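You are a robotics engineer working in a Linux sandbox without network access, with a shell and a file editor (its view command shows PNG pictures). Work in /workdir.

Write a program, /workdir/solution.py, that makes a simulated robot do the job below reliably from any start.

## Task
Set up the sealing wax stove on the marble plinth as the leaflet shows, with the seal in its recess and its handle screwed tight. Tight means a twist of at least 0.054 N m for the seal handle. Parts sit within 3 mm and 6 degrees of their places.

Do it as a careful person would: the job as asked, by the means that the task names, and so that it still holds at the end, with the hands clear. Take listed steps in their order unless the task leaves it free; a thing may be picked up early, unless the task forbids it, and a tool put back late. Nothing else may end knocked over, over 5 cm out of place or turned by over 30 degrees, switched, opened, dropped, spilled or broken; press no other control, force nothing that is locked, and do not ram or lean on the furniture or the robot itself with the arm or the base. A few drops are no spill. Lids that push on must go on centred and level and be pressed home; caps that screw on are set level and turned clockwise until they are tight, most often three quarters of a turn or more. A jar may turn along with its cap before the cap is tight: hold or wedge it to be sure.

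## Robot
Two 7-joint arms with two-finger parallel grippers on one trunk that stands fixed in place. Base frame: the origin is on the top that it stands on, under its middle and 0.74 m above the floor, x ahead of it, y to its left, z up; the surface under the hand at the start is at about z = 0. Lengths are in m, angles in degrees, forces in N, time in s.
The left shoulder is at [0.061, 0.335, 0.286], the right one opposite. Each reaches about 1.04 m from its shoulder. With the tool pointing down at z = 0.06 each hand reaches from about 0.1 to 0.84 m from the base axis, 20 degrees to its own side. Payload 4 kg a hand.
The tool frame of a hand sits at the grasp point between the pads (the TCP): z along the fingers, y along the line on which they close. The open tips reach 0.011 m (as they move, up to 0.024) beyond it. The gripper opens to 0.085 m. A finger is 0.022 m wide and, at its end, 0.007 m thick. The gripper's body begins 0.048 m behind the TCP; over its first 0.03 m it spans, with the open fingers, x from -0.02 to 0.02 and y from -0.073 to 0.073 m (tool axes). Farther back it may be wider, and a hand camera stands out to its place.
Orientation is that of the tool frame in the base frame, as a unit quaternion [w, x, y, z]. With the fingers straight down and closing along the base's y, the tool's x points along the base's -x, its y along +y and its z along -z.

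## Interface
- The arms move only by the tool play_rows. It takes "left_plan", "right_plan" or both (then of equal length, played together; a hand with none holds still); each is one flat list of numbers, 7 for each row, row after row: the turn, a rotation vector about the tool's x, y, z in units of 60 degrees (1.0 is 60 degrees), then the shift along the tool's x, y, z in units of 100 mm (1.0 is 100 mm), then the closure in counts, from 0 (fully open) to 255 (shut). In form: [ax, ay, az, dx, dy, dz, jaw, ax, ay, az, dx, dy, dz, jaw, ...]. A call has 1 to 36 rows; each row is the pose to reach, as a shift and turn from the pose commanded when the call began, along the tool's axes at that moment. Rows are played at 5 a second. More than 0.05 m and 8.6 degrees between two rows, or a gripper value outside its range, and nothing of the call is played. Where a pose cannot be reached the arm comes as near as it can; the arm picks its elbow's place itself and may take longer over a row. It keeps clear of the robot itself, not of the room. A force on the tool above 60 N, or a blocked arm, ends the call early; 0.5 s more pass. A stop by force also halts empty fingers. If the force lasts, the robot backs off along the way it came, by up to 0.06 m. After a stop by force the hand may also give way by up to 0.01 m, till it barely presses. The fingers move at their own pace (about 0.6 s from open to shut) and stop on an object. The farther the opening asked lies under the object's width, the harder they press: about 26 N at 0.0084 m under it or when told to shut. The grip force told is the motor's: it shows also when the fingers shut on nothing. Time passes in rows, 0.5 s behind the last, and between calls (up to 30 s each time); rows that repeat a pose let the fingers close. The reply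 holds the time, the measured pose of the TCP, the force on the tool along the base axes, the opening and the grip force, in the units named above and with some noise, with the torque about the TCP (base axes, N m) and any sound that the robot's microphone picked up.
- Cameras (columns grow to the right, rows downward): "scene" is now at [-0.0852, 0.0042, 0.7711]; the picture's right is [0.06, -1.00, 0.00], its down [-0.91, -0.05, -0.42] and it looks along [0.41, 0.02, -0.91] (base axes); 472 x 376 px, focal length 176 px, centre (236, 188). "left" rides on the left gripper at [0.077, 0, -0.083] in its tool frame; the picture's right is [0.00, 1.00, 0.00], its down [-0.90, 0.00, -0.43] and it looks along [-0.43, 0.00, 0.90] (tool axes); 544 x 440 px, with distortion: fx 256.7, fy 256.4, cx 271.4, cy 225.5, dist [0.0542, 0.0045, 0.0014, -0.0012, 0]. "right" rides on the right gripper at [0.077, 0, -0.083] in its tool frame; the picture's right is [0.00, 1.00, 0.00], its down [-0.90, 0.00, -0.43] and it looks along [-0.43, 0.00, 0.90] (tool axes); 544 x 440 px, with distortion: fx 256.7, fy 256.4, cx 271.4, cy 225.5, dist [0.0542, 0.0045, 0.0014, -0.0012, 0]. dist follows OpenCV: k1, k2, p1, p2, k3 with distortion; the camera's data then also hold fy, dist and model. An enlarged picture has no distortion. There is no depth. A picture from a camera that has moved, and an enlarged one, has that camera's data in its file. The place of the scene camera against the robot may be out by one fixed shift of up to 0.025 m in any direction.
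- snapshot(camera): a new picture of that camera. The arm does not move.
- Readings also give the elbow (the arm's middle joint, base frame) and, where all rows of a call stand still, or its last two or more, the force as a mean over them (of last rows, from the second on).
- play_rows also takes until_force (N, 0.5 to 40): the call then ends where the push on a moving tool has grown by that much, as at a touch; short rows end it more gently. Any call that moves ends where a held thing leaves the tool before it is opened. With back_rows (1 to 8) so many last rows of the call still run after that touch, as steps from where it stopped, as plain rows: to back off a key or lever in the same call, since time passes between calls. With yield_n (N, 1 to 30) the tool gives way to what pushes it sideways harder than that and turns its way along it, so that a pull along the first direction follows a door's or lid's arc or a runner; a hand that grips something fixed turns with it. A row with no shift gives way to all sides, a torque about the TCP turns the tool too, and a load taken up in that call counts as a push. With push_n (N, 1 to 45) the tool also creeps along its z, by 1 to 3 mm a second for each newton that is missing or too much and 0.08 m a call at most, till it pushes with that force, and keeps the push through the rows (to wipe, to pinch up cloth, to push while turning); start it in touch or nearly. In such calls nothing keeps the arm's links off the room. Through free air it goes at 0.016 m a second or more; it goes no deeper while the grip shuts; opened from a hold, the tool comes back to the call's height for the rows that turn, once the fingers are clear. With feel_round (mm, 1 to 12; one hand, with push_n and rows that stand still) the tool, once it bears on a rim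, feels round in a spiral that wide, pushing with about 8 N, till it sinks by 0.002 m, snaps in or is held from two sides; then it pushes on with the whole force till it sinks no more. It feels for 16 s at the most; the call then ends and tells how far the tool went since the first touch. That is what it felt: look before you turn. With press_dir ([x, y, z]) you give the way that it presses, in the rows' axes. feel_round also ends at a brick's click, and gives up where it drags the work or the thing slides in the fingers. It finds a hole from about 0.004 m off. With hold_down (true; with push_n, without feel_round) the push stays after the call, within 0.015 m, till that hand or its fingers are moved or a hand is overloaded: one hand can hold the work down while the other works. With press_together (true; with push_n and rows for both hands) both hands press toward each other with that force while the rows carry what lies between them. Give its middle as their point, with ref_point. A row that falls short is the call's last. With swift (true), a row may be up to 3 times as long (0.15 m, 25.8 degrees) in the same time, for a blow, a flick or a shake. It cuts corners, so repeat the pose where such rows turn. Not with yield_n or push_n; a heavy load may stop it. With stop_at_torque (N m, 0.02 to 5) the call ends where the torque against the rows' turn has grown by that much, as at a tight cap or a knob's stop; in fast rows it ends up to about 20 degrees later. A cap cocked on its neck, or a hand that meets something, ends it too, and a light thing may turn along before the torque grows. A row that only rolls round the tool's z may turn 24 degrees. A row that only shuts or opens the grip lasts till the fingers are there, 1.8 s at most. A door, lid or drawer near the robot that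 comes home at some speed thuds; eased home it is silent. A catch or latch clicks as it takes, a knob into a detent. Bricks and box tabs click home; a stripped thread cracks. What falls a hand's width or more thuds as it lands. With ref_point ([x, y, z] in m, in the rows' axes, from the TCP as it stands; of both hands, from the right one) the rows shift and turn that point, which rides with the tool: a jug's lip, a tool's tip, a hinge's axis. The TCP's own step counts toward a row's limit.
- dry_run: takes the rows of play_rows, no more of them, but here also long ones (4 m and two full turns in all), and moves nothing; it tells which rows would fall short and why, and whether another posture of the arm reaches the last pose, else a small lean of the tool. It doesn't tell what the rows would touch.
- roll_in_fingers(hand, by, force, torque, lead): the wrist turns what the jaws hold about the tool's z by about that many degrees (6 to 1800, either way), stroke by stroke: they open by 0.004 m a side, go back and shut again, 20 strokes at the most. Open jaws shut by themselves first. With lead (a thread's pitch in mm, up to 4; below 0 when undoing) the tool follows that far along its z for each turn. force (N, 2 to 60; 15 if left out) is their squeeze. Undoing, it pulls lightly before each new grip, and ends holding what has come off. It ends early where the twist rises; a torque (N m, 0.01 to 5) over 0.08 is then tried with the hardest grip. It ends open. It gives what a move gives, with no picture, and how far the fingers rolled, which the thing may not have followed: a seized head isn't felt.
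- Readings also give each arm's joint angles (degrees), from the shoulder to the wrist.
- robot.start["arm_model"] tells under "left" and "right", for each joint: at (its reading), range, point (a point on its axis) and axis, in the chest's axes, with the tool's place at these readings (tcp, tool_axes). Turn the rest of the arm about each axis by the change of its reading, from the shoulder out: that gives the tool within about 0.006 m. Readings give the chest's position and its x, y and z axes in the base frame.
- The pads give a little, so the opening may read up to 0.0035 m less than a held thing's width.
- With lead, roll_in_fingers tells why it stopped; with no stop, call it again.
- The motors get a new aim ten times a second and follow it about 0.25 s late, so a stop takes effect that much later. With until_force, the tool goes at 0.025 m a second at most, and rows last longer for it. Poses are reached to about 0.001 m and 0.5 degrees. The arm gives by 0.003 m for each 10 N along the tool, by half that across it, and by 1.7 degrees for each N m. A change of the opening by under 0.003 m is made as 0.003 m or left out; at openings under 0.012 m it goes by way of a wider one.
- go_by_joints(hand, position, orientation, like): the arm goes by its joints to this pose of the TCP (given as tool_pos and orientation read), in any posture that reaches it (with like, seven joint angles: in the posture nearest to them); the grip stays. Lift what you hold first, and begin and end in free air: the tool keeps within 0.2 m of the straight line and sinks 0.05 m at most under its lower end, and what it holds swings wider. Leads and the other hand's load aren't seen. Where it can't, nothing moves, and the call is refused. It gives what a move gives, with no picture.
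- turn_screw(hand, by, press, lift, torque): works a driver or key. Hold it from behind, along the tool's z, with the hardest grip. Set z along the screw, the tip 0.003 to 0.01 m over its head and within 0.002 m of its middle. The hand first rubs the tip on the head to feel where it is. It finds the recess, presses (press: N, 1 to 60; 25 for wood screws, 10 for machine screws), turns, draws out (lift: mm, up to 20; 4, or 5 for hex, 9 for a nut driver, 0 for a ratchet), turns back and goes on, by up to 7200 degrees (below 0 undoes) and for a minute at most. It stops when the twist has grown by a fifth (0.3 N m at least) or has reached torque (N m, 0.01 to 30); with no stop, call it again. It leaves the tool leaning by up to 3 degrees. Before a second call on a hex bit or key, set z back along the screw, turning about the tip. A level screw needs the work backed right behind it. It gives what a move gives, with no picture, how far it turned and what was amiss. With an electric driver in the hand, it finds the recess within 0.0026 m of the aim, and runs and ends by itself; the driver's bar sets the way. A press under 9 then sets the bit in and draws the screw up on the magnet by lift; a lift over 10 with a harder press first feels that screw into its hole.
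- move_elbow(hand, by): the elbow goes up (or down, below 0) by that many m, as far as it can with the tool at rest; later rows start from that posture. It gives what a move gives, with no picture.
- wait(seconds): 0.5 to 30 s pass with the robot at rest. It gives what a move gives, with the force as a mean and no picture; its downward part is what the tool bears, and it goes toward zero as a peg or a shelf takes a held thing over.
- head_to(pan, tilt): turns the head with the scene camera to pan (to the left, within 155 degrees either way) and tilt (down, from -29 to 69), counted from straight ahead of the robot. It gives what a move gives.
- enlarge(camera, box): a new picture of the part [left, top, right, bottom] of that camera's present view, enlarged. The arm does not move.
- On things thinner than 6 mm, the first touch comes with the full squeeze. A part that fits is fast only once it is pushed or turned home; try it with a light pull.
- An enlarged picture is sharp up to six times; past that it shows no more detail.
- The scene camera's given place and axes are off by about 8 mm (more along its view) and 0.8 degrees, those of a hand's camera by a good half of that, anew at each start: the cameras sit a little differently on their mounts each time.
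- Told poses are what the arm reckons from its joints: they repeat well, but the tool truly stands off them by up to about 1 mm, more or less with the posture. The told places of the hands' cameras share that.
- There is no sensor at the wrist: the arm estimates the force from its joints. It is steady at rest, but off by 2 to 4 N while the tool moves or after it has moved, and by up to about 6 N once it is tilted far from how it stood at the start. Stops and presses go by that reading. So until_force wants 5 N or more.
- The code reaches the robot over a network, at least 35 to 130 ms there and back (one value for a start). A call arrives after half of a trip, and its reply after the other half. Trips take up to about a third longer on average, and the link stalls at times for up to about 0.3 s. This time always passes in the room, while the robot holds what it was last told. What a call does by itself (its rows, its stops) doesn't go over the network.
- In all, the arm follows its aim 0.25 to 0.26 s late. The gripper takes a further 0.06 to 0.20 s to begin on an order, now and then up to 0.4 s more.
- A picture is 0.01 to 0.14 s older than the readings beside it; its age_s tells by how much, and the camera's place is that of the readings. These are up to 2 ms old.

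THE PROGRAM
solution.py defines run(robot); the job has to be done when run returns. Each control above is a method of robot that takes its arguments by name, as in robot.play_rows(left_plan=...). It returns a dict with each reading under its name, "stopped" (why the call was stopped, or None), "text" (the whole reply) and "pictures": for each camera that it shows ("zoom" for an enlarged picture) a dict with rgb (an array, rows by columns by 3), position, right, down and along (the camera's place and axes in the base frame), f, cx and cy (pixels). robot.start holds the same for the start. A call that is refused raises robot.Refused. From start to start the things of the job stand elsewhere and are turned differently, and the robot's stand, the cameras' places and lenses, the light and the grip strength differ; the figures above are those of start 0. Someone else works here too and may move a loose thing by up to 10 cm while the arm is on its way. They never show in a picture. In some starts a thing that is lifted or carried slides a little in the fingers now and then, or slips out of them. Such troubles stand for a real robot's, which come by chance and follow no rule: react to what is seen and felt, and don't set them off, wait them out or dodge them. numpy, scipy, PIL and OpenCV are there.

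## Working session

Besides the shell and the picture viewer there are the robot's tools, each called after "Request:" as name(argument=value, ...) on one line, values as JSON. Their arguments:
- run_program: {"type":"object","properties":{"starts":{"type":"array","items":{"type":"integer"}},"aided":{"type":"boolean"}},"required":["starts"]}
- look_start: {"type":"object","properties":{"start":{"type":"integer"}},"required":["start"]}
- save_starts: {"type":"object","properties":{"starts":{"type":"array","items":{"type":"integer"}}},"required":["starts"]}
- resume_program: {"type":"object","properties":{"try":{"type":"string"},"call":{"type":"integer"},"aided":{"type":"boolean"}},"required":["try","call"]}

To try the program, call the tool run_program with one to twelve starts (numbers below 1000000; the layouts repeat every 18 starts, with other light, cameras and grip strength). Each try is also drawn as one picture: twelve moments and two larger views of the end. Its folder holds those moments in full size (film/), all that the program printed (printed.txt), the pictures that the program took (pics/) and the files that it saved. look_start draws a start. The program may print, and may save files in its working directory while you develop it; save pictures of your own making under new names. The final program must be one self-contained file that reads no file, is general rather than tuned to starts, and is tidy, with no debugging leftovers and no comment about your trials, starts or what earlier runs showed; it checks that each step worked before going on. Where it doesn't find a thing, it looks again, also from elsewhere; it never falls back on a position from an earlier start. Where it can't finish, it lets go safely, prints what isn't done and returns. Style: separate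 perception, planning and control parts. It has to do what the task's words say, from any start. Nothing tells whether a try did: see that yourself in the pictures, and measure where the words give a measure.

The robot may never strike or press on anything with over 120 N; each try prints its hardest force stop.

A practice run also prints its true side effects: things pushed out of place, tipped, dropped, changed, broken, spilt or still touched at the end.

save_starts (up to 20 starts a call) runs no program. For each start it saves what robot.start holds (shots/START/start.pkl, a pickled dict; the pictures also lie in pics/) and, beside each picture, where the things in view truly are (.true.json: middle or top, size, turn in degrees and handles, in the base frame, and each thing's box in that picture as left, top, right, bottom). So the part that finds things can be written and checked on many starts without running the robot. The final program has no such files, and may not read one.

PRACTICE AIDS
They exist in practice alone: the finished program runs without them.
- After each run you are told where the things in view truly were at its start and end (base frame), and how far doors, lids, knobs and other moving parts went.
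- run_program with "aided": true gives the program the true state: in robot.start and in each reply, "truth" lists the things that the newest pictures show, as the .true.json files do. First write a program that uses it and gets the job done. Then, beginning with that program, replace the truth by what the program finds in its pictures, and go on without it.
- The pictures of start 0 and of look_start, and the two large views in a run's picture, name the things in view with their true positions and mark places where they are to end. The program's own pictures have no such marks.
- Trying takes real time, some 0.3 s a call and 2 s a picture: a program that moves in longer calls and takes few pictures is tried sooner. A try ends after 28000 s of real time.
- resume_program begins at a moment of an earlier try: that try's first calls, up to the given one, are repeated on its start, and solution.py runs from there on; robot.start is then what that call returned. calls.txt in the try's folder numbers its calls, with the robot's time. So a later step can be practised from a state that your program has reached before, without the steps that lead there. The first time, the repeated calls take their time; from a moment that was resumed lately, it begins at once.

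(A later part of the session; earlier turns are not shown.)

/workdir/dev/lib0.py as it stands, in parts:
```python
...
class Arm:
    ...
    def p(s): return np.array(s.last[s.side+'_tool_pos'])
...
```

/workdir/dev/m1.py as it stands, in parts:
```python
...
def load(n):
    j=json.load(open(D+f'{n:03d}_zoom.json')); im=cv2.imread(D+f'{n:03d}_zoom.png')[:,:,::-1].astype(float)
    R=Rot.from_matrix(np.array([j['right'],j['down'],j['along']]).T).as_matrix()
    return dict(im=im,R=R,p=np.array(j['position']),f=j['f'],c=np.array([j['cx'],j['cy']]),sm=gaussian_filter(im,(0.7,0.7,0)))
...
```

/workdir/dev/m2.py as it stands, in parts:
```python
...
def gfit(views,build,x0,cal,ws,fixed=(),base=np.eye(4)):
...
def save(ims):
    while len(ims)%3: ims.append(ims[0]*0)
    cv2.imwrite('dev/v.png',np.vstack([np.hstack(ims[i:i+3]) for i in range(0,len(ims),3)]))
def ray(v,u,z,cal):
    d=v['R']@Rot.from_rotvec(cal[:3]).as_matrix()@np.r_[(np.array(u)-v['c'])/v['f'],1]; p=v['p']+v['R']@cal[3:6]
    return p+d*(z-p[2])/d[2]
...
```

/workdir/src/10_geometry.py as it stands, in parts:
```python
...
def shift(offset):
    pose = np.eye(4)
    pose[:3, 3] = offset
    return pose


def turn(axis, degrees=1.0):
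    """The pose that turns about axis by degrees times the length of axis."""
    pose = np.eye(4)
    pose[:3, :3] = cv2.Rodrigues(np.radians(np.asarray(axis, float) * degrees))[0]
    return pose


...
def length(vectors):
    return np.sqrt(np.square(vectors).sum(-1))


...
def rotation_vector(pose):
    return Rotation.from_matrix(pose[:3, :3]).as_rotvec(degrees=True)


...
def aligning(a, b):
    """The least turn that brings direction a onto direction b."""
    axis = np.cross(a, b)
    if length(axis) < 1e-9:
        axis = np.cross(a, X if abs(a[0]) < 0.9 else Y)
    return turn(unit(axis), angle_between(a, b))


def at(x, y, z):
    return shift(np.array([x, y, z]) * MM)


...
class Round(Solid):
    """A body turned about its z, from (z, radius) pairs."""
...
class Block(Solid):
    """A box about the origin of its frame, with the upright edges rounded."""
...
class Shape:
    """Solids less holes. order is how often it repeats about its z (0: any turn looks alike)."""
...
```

View /workdir/dev/v.png

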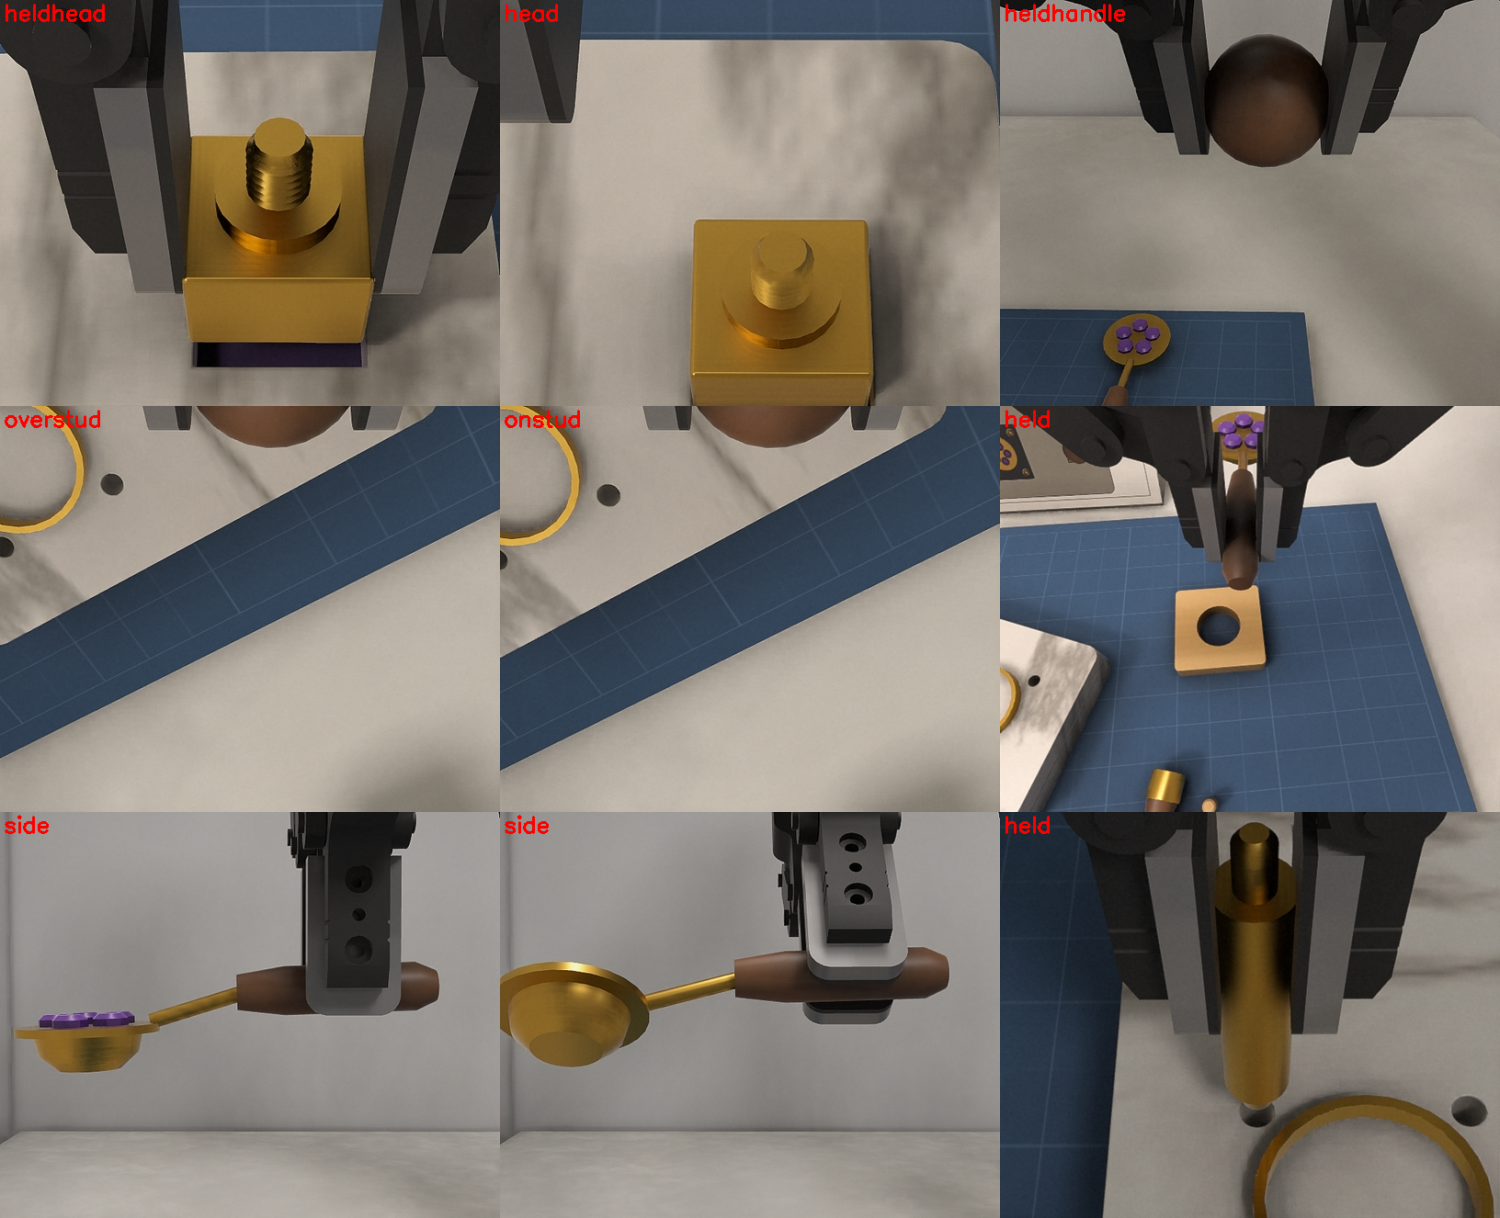

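```bash
cd /workdir; cat > dev/m5.py <<'E'
exec(open('dev/m2.py').read().split("if __name__")[0])
import pickle
def V(p,tool=None):
    im=p['rgb'].astype(float); R=Rot.from_matrix(np.array([p['right'],p['down'],p['along']]).T).as_matrix(); pos=np.array(p['position'])
    if tool is not None:
        N=turn(Y,-25.4)@turn(Z,90); R=N[:3,:3]; pos=np.array([.077,0,-.083])
    return dict(im=im,R=R,p=pos,f=p['f'],c=np.array([p['cx'],p['cy']]),sm=gaussian_filter(im,(0.7,0.7,0)))
cal=np.zeros(7)
L3=pickle.load(open('runs/003_start0/log.pkl','rb')); L4=pickle.load(open('runs/008_start4/log.pkl','rb')); L9=pickle.load(open('runs/008_start9/log.pkl','rb')); L7=pickle.load(open('runs/007_start4/log.pkl','rb'))
def flipu(u): return (543-u[0],441-u[1])
if __name__=='__main__':
    ims=[]
    def handle(p): return Shape('h',[Round('brass',[(0,p[0]),(p[1],p[0])]),Round('wood',[(p[1],p[2]),(p[3],p[4]),(p[5],p[6]),(p[7],14.5),(p[8],p[9]),(75,p[10])])])
    v=V(L3[2][1]); a=ray(v,flipu((262,392+20)),0.009,cal); b=ray(v,flipu((226,50)),0.017,cal)
    x,o=gfit([v],handle,[*a*1e3,0,0,0,9,13,7.6,23,6.3,48,13.5,63,71,10.5,4.5],cal,(25,20,14,10,6,4,3,3,3),fixed=(3,4,5),base=aligning(Z,b-a)); 
    x,o=gfit([v],handle,x,cal,(6,4,3,3,3),fixed=(3,4),base=aligning(Z,b-a)); ims+=o
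    def head(p): return Shape('h',[Block('brass',(24,24,p[0]),at(0,0,p[0]/2)),Round('brass',[(p[0],p[1]),(p[2],p[1])]),Round('brass',[(p[2],p[3]),(25.8,p[3]),(p[4],p[5])])])
    v=V(L4[0]['pic'],1); x,o=gfit([v],head,[0,0,32,0,0,0,14,8,17,4,27,3],cal,(30,20,14,10,6,4,3,3,3),base=turn(X,180),fixed=range(6,12))
    x,o=gfit([v],head,x,cal,(10,6,4,3,3,3),base=turn(X,180)); ims+=o
    def spoon(p):
        rod=np.array([p[7]-p[5],0,p[8]-p[6]])
        return Shape('s',[Round('brass',[(-p[0],p[1]),(-p[2],p[3]),(0,p[4])]),Round('brass',[(0,18),(p[9],18)]),Round('brass',[(0,p[10]),(length(rod),p[10])],at(p[5],0,p[6])@aligning(Z,rod)),
          Round('wood',[(p[11],p[12]),(p[13],p[14]),(p[15],p[14]),(88,p[16])],at(0,0,p[17])@turn(Y,-90))])
    v=V(L9[2]['pic']); k=544/500
    d=v['R']@np.r_[(np.array(flipu((87*k,(1035-812)*k)))-v['c'])/v['f'],1]; a=v['p']+d*0.175; print(a)
    p0=[9,8.5,4,12,13,-16,2.5,-38,8,2,1.7,38,4.5,50,6.2,82,4,8]
    x,o=gfit([v],spoon,[*a*1e3,0,0,0]+p0,cal,(25,20,14,10),base=turn(Z,1),fixed=[3,5]+list(range(6,24)))
    x,o=gfit([v],spoon,x,cal,(10,8,6,4,3,3,3,3),base=turn(Z,1),fixed=[5,11,13]); ims+=o
    save(ims)
E
python3 dev/m5.py
```

```text
med 0.4 [107.57 -43.78   1.01   0.     0.     0.     9.18  13.87   8.93  23.58   6.08  49.44  14.28  65.43  69.56  11.99   3.99]
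med 0.27 [107.65 -44.07   0.72   0.     0.     0.47   9.39  13.88   9.32  23.54   6.16  49.48  14.19  64.94  69.02  12.57   3.88]
med 1.15 [ -0.28  -2.06  31.25   0.14   1.85 -13.24  14.     8.    17.     4.    27.     3.  ]
med 0.71 [ -0.38  -2.05  30.82   0.01   2.55 -13.37  13.42   8.33  16.87   4.57  26.28   2.75]
[ 0.39 -0.09  0.19]
med 1.31 [393.27 -99.35 188.53   0.     2.77   0.     9.     8.5    4.    12.    13.   -16.     2.5  -38.     8.     2.     1.7   38.     4.5   50.     6.2   82.     4.     8.  ]
med 0.13 [ 393.23 -100.08  188.62   -1.21    2.07    0.      9.12    7.88    5.24   12.22   13.58  -16.      2.33  -38.      8.32    2.16    1.93   37.7     4.46   50.15    6.24   82.81    3.95    8.78]
```

View /workdir/dev/v.png

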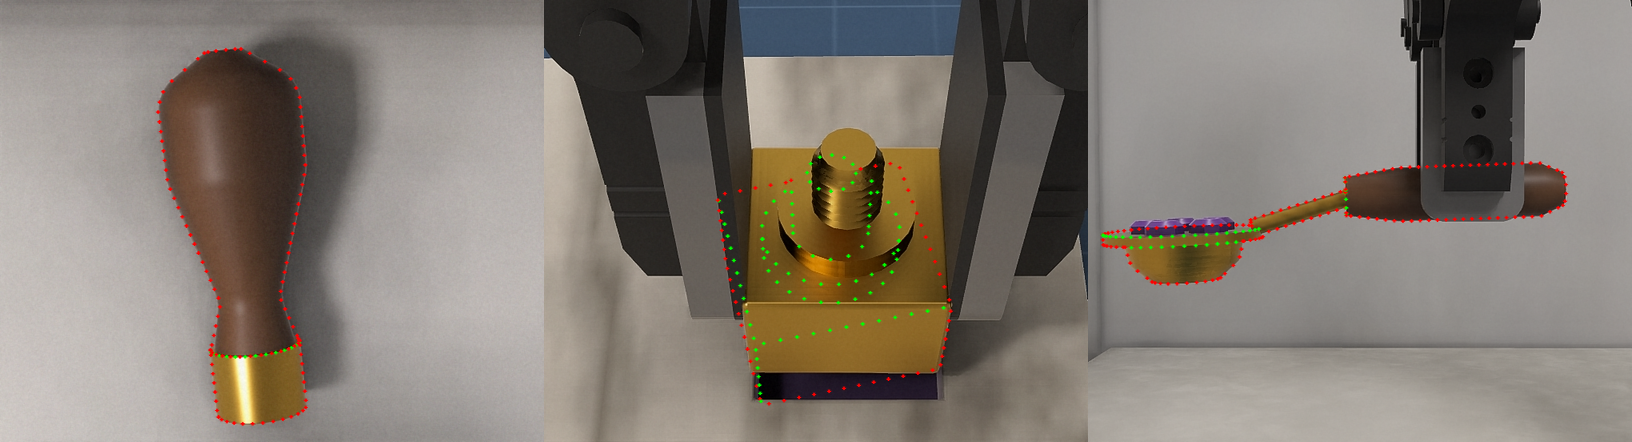

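```bash
cd /workdir; cat > dev/m6.py <<'E'
exec(open('dev/m5.py').read().split("if __name__=='__main__':\n    ims")[0])
ims=[]
def head(p): return Shape('h',[Block('brass',(24,24,p[0]),at(0,0,p[0]/2)),Round('brass',[(p[0],p[1]),(p[2],p[1])]),Round('brass',[(p[2],p[3]),(25.8,p[3]),(p[4],p[5])])])
v=V(L4[0]['pic'],1)
import cv2
obj=np.array([[12,12,14],[12,-12,14],[12,12,0],[12,-12,0],[-12,12,14],[-12,-12,14],[0,0,27]],float)*1e-3
def pnp(obj,px,v):
    K=np.array([[v['f'],0,v['c'][0]],[0,v['f'],v['c'][1]],[0,0,1]]); ok,r,t=cv2.solvePnP(obj,np.array([flipu(p) for p in px],float),K,None,flags=cv2.SOLVEPNP_SQPNP)
    A=shift(t.ravel()); A[:3,:3]=cv2.Rodrigues(r)[0]; C=shift(v['p']); C[:3,:3]=v['R']; return C@A
A=pnp(obj,[(406,303),(200,303),(399,373),(205,373),(396,149),(208,149),(304,148)],v); B=A.copy(); B[:3,3]=0
x,o=gfit([v],head,[*A[:3,3]*1e3,0,0,0,14,8,17,4,27,3],cal,(8,6,4,4,3,3,3),base=B); ims+=o; print(rotation_vector(B))
# handle profile
def handle(p): return Shape('h',[Round('brass',[(0,p[0]),(p[1],p[0])]),Round('wood',[(p[1],p[2])]+list(zip((24,32,40,48,56,62,66,70,75),p[3:])))])
v=V(L3[2][1]); a=ray(v,flipu((262,392+20)),0.009,cal); b=ray(v,flipu((226,50)),0.017,cal)
x,o=gfit([v],handle,[107.65,-44.07,0.72,0,0,0.47,9.3,13.9,8.3,6.2,8.6,11.2,13.8,14.3,14.5,14,11.5,4],cal,(5,4,3,3,3,3,3),fixed=(2,),base=aligning(Z,b-a)); ims+=o
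# pads
v=V(L7[0]['pic'],1)
def pads(p): return Shape('p',[Block('pad',(22,p[2],p[1]),at(0,s*(42.55+p[1]/2),p[0]-p[2]/2)@turn(X,90),4) for s in(-1,1)])
im=v['im'][::-1,::-1,::-1]; ims.append((255*(im/255)**0.6).astype(np.uint8))
print(L7[0]['st']['left_finger_gap'],v['f'],v['c'])
save(ims)
# board fixtures
import json
j=json.load(open('runs/006_start12/pics/006_zoom.json')); j['rgb']=np.zeros((1,1,3)); v=V(j)
for n,u,z in (('blk',(334,98),23),('blk',(396,98),23),('blk',(396,160),23),('blk',(334,160),23),('peg',(353,240),25),('corner',(506,17),11),('corner',(506,304),11)):
    print(n,ray(v,flipu(u),z*1e-3,cal)*1e3-[340,-65,0])
v=V(L9[1]['pic'])
E
python3 dev/m6.py
```

```text
med 0.29 [-4.14 -4.09 32.53 -0.48 -1.64 -0.03 16.23  8.4  19.39  4.16 28.82  3.16]
[-179.03   -0.91    2.84]
med 0.27 [107.64 -44.05   0.72   0.02  -0.15   0.44   9.37  13.89   9.18   6.23   8.72  11.25  14.14  14.35  14.29  14.1   11.24   3.85]
0.0851 475.0 [272.1 106.3]
blk [  57.24 -232.7    23.  ]
blk [  57.29 -291.57   23.  ]
blk [  -1.59 -291.64   23.  ]
blk [  -1.66 -232.78   23.  ]
peg [ -77.36 -250.55   25.  ]
corner [ 138.72 -402.19   11.  ]
corner [-141.57 -402.54   11.  ]
```

View /workdir/dev/v.png

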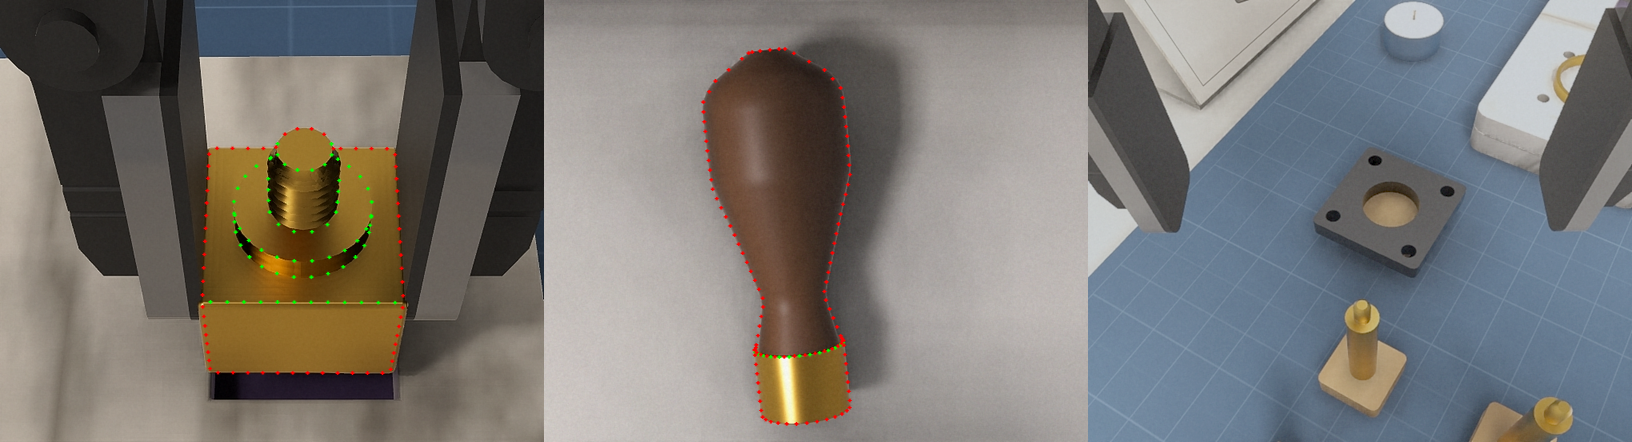

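```bash
cd /workdir; cat > dev/c1.py <<'E'
import pickle,json,numpy as np,cv2,glob
# chroma histograms of hand-camera pictures, normalised by the board's blue
tiles=[];rows=[]
srcs=[f'runs/006_start{s}/pics/006_zoom.png' for s in (12,13,15,16,17,2)]+[f'runs/006_start{s}/pics/004_zoom.png' for s in (12,13,15,16,17,2)]
for f in srcs:
    im=cv2.GaussianBlur(cv2.imread(f)[:,:,::-1].astype(np.float32),(0,0),1.0)
    L=np.log(im+4); a=L[...,0]-L[...,2]; b=L[...,1]-0.5*(L[...,0]+L[...,2]); l=L[...,1]
    blue=a<np.percentile(a,15)+0.15
    a0,b0,l0=np.median(a[blue]),np.median(b[blue]),np.median(l[blue])
    wh=(l>np.percentile(l,88))
    print(f[9:17],'blue',np.round([a0,b0,l0],2),'white-blue',np.round([np.median(a[wh])-a0,np.median(b[wh])-b0,np.median(l[wh])-l0],2))
    x=np.clip(((a-a0+0.3)*130).astype(int),0,399); y=np.clip((130-(b-b0)*170).astype(int),0,299)
    acc=np.zeros((300,400,3)); n=np.zeros((300,400)); np.add.at(acc,(y,x),im); np.add.at(n,(y,x),1)
    t=np.where(n[...,None]>0,acc/np.maximum(n,1)[...,None],0); t=np.clip(t*1.3,0,255).astype(np.uint8)
    for k in range(0,6): t[:,int((k*0.5+0.3)*130)]=70
    for k in(-0.5,-.25,0,0.25,0.5): t[int(130-k*170),:]=70
    tiles.append(t[:,:,::-1])
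cv2.imwrite('dev/v.png',np.vstack([np.hstack(tiles[i:i+4]) for i in (0,4,8)]))
E
python3 dev/c1.py
```

```text
start12/ blue [-0.45  0.02  4.38] white-blue [0.6  0.   0.99]
start13/ blue [-0.45  0.04  4.28] white-blue [ 0.59 -0.    0.96]
start15/ blue [-0.43  0.03  4.25] white-blue [ 0.6  -0.    0.98]
start16/ blue [-0.67  0.02  4.16] white-blue [ 0.62 -0.    1.03]
start17/ blue [-0.55  0.02  4.28] white-blue [ 0.62 -0.    0.97]
start2/p blue [-0.47  0.03  4.3 ] white-blue [ 0.6  -0.    0.96]
start12/ blue [-0.49  0.02  4.21] white-blue [0.61 0.   1.  ]
start13/ blue [-0.4   0.02  4.13] white-blue [0.6  0.   0.91]
start15/ blue [-0.46  0.03  4.39] white-blue [ 0.6  -0.    0.94]
start16/ blue [-0.58  0.01  4.08] white-blue [ 0.63 -0.    1.07]
start17/ blue [-0.57  0.02  4.25] white-blue [ 0.62 -0.    0.98]
start2/p blue [-0.51  0.03  4.36] white-blue [ 0.6  -0.    0.95]
```

View /workdir/dev/v.png

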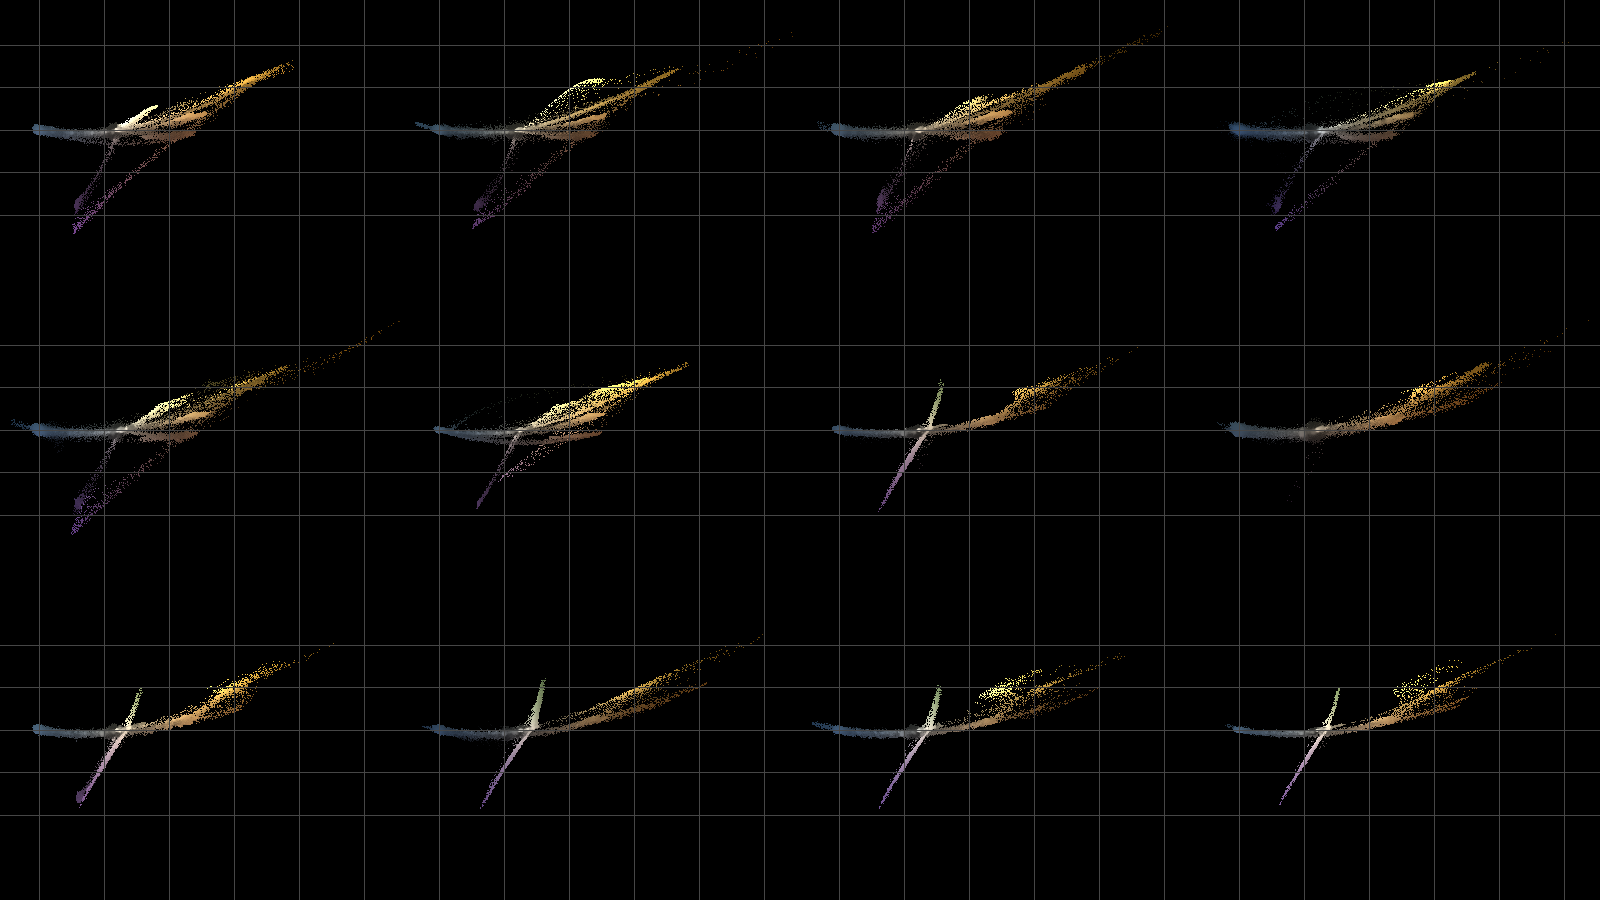

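```bash
cd /workdir; ls; ls dev src runs; cat src/10_geometry.py
```

```text
dev
pics
runs
shots
solution.py
src
start0
dev:
a.py
c1.py
cal11.npy
g1.png
g2.png
kin0.py
lib0.py
m1.py
m2.py
m3.py
m4.py
m5.py
m6.py
show.py
v.png
v0.png
v1.png
v2.png

runs:
002_start0
003_start0
004_start11
005_start11
006_start12
006_start13
006_start15
006_start16
006_start17
006_start2
007_start4
008_start1
008_start4
008_start9

src:
10_geometry.py
"""Sets up the sealing wax stove as its leaflet shows.

The file has five parts: shapes, perception, planning, control and the job itself.
Lengths are in metres (shape tables in millimetres), angles in degrees, poses 4 x 4 matrices.
"""
from dataclasses import dataclass, field
from functools import cached_property
from itertools import product

import cv2
import numpy as np
from scipy.spatial.transform import Rotation

MM = 1e-3
X, Y, Z = np.eye(3)


# ======================================================================================
# Shapes: poses, solids, and the things of the job
# ======================================================================================

def shift(offset):
    pose = np.eye(4)
    pose[:3, 3] = offset
    return pose


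def turn(axis, degrees=1.0):
    """The pose that turns about axis by degrees times the length of axis."""
    pose = np.eye(4)
    pose[:3, :3] = cv2.Rodrigues(np.radians(np.asarray(axis, float) * degrees))[0]
    return pose


def turn_about(point, axis, degrees=1.0):
    return shift(point) @ turn(axis, degrees) @ shift(-np.asarray(point))


def inverse(pose):
    result = np.eye(4)
    result[:3, :3] = pose[:3, :3].T
    result[:3, 3] = -pose[:3, 3] @ pose[:3, :3]
    return result


def carry(pose, points):
    return points @ pose[:3, :3].T + pose[:3, 3]


def length(vectors):
    return np.sqrt(np.square(vectors).sum(-1))


def unit(vectors):
    return vectors / (length(vectors)[..., None] + 1e-12)


def angle_between(a, b):
    return float(np.degrees(np.arctan2(length(np.cross(a, b)), np.dot(a, b))))


def rotation_vector(pose):
    return Rotation.from_matrix(pose[:3, :3]).as_rotvec(degrees=True)


def heading(vector):
    return float(np.degrees(np.arctan2(vector[1], vector[0])))


def wrap(degrees, period=360.0):
    return (degrees + period / 2) % period - period / 2


def aligning(a, b):
    """The least turn that brings direction a onto direction b."""
    axis = np.cross(a, b)
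    if length(axis) < 1e-9:
        axis = np.cross(a, X if abs(a[0]) < 0.9 else Y)
    return turn(unit(axis), angle_between(a, b))


def at(x, y, z):
    return shift(np.array([x, y, z]) * MM)


class Solid:
    """A simple body within a thing. An edge is (point, tangent, normal of each face at it)."""

    def __init__(self, colour, frame):
        self.colour, self.frame, self.into = colour, frame, inverse(frame)

    def distance(self, points):
        return self.own_distance(carry(self.into, points))

    def edges(self, eye):
        points, *directions = self.own_edges(carry(self.into, eye))
        return [carry(self.frame, points)] + [d @ self.frame[:3, :3].T for d in directions]

    def surface(self, spacing):
        points, normals = self.own_surface(spacing)
        return carry(self.frame, points), normals @ self.frame[:3, :3].T


class Round(Solid):
    """A body turned about its z, from (z, radius) pairs."""

    def __init__(self, colour, profile, frame=np.eye(4)):
        super().__init__(colour, frame)
        self.z, self.r = np.array(profile, float).T * MM

    def own_distance(self, p):
        radial = np.hypot(p[..., 0], p[..., 1]) - np.interp(p[..., 2], self.z, self.r)
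        axial = np.maximum(self.z[0] - p[..., 2], p[..., 2] - self.z[-1])
        return np.where((radial > 0) & (axial > 0), np.hypot(radial, axial), np.maximum(radial, axial))

    def side(self, z, phi):
        """Points of the turned side, with the slope's direction and the normal at them."""
        k = np.clip(np.searchsorted(self.z, z) - 1, 0, len(self.z) - 2)
        slope = (np.diff(self.r) / np.diff(self.z))[k][:, None]
        out = np.stack([np.cos(phi), np.sin(phi), 0 * phi], 1)
        points = out * np.interp(z, self.z, self.r)[:, None] + np.outer(z, Z)
        return points, unit(out * slope + Z), unit(out - slope * Z)

    @cached_property
    def rims(self):
        rims = []
        for end, face in ((0, -Z), (-1, Z)):
            count = int(np.clip(self.r[end] / MM * 3, 12, 48))
            phi = (np.arange(count) + 0.5) * 2 * np.pi / count
            points, _, normals = self.side(np.full(count, self.z[end]), phi)
            rims.append((points, unit(np.cross(Z, normals)), normals, np.tile(face, (count, 1))))
        return [np.vstack(column) for column in zip(*rims)]

    def own_edges(self, eye):
        z = spread(self.z[0], self.z[-1], 2 * MM)
        radius = np.interp(z, self.z, self.r)
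        slope = (np.interp(z + 1e-6, self.z, self.r) - radius) / 1e-6
        cosine = (radius + slope * (eye[2] - z)) / (np.hypot(eye[0], eye[1]) + 1e-9)
        z, half = z[abs(cosine) < 0.9], np.arccos(cosine[abs(cosine) < 0.9])
        points, tangents, normals = self.side(np.r_[z, z], np.arctan2(eye[1], eye[0]) + np.r_[half, -half])
        lean = 0.01 * unit(eye - points)
        limbs = (points, tangents, normals + lean, normals - lean)
        return [np.vstack(pair) for pair in zip(self.rims, limbs)]

    def own_surface(self, spacing):
        def circle(radius):
            return spread(0, 2 * np.pi, min(spacing / radius, np.pi / 3))
        rings = [(z, phi) for z in spread(self.z[0], self.z[-1], spacing)
                 for phi in circle(np.interp(z, self.z, self.r))]
        points, _, normals = self.side(*np.array(rings).T)
        caps = np.array([(r * np.cos(phi), r * np.sin(phi), self.z[end], 0, 0, sign)
                         for end, sign in ((0, -1), (-1, 1))
                         for r in spread(0, self.r[end], spacing) for phi in circle(r)])
        return np.vstack([points, caps[:, :3]]), np.vstack([normals, caps[:, 3:]])


class Block(Solid):
    """A box about the origin of its frame, with the upright edges rounded."""

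    def __init__(self, colour, size, frame, rounding=0.0):
        super().__init__(colour, frame)
        self.half, self.rounding = np.array(size, float) * MM / 2, rounding * MM

    def own_distance(self, p):
        x, y = (abs(p[..., k]) - self.half[k] + self.rounding for k in (0, 1))
        flat = np.where((x > 0) & (y > 0), np.hypot(x, y), np.maximum(x, y)) - self.rounding
        z = abs(p[..., 2]) - self.half[2]
        return np.where((flat > 0) & (z > 0), np.hypot(flat, z), np.maximum(flat, z))

    @cached_property
    def creases(self):
        axes, rows = np.eye(3), []
        for k in range(2 if self.rounding else 3):
            a, b, reach = axes[k - 1], axes[k - 2], self.half[k] - self.rounding
            for sa, sb, t in product((-1, 1), (-1, 1), spread(-reach, reach, max(2 * MM, reach / 10))):
                rows.append(((sa * a + sb * b) * self.half + t * axes[k], axes[k], sa * a, sb * b))
        return list(np.array(rows).transpose(1, 0, 2))

    def own_edges(self, eye):
        return self.creases

    def own_surface(self, spacing):
        axes, rows = np.eye(3), []
        for k, sign in product(range(3), (-1, 1)):
            for u, v in product(*(spread(-self.half[j], self.half[j], spacing) for j in (k - 1, k - 2))):
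                rows.append((sign * self.half * axes[k] + u * axes[k - 1] + v * axes[k - 2], sign * axes[k]))
        return np.array(rows).transpose(1, 0, 2)


def spread(low, high, spacing):
    """The middles of equal cells, about spacing long, between low and high."""
    count = max(1, round((high - low) / spacing))
    return low + (np.arange(count) + 0.5) * (high - low) / count


@dataclass(eq=False)
class Shape:
    """Solids less holes. order is how often it repeats about its z (0: any turn looks alike)."""
    name: str
    solids: list
    holes: list = field(default_factory=list)
    order: int = 1

    def distance(self, points, solids=None):
        result = np.min([solid.distance(points) for solid in solids or self.solids], 0)
        for hole in self.holes:
            result = np.maximum(result, -hole.distance(points))
        return result

    def edges(self, eye):
        """The edge points that show from eye: (points, tangents, outward, colours, on_outline).

        A point is on the outline where its solid's colour ends as seen from there.
        """
        columns = []
        for solid in self.solids + self.holes:
            points, tangents, first, second = solid.edges(eye)
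            hollow = solid in self.holes
            first = -first if hollow else first
            facing = [np.einsum("ij,ij->i", normal, eye - points) > 0 for normal in (first, second)]
            shown = facing[1] if hollow else facing[0] | facing[1]
            outline = (facing[0] != facing[1]) & (not hollow)
            colours = np.full(len(points), solid.colour)
            columns.append([c[shown] for c in (points, tangents, first + second, colours, outline)])
        points, tangents, outward, colours, outline = (np.concatenate(c) for c in zip(*columns))
        rays = unit(eye - points)[:, None] * RAY_STEPS[:, None]
        shown = self.distance(points[:, None] + rays).min(1) > -0.1 * MM
        for colour in set(colours):
            alike = [solid for solid in self.solids if solid.colour == colour]
            chosen = np.flatnonzero((colours == colour) & outline & shown)
            if len(alike) > 1 and len(chosen):
                outline[chosen] = self.distance(points[chosen, None] - rays[chosen], alike).min(1) > -0.1 * MM
        return [c[shown] for c in (points, tangents, outward, colours, outline)]


RAY_STEPS = np.geomspace(0.5, 70, 20) * MM
```

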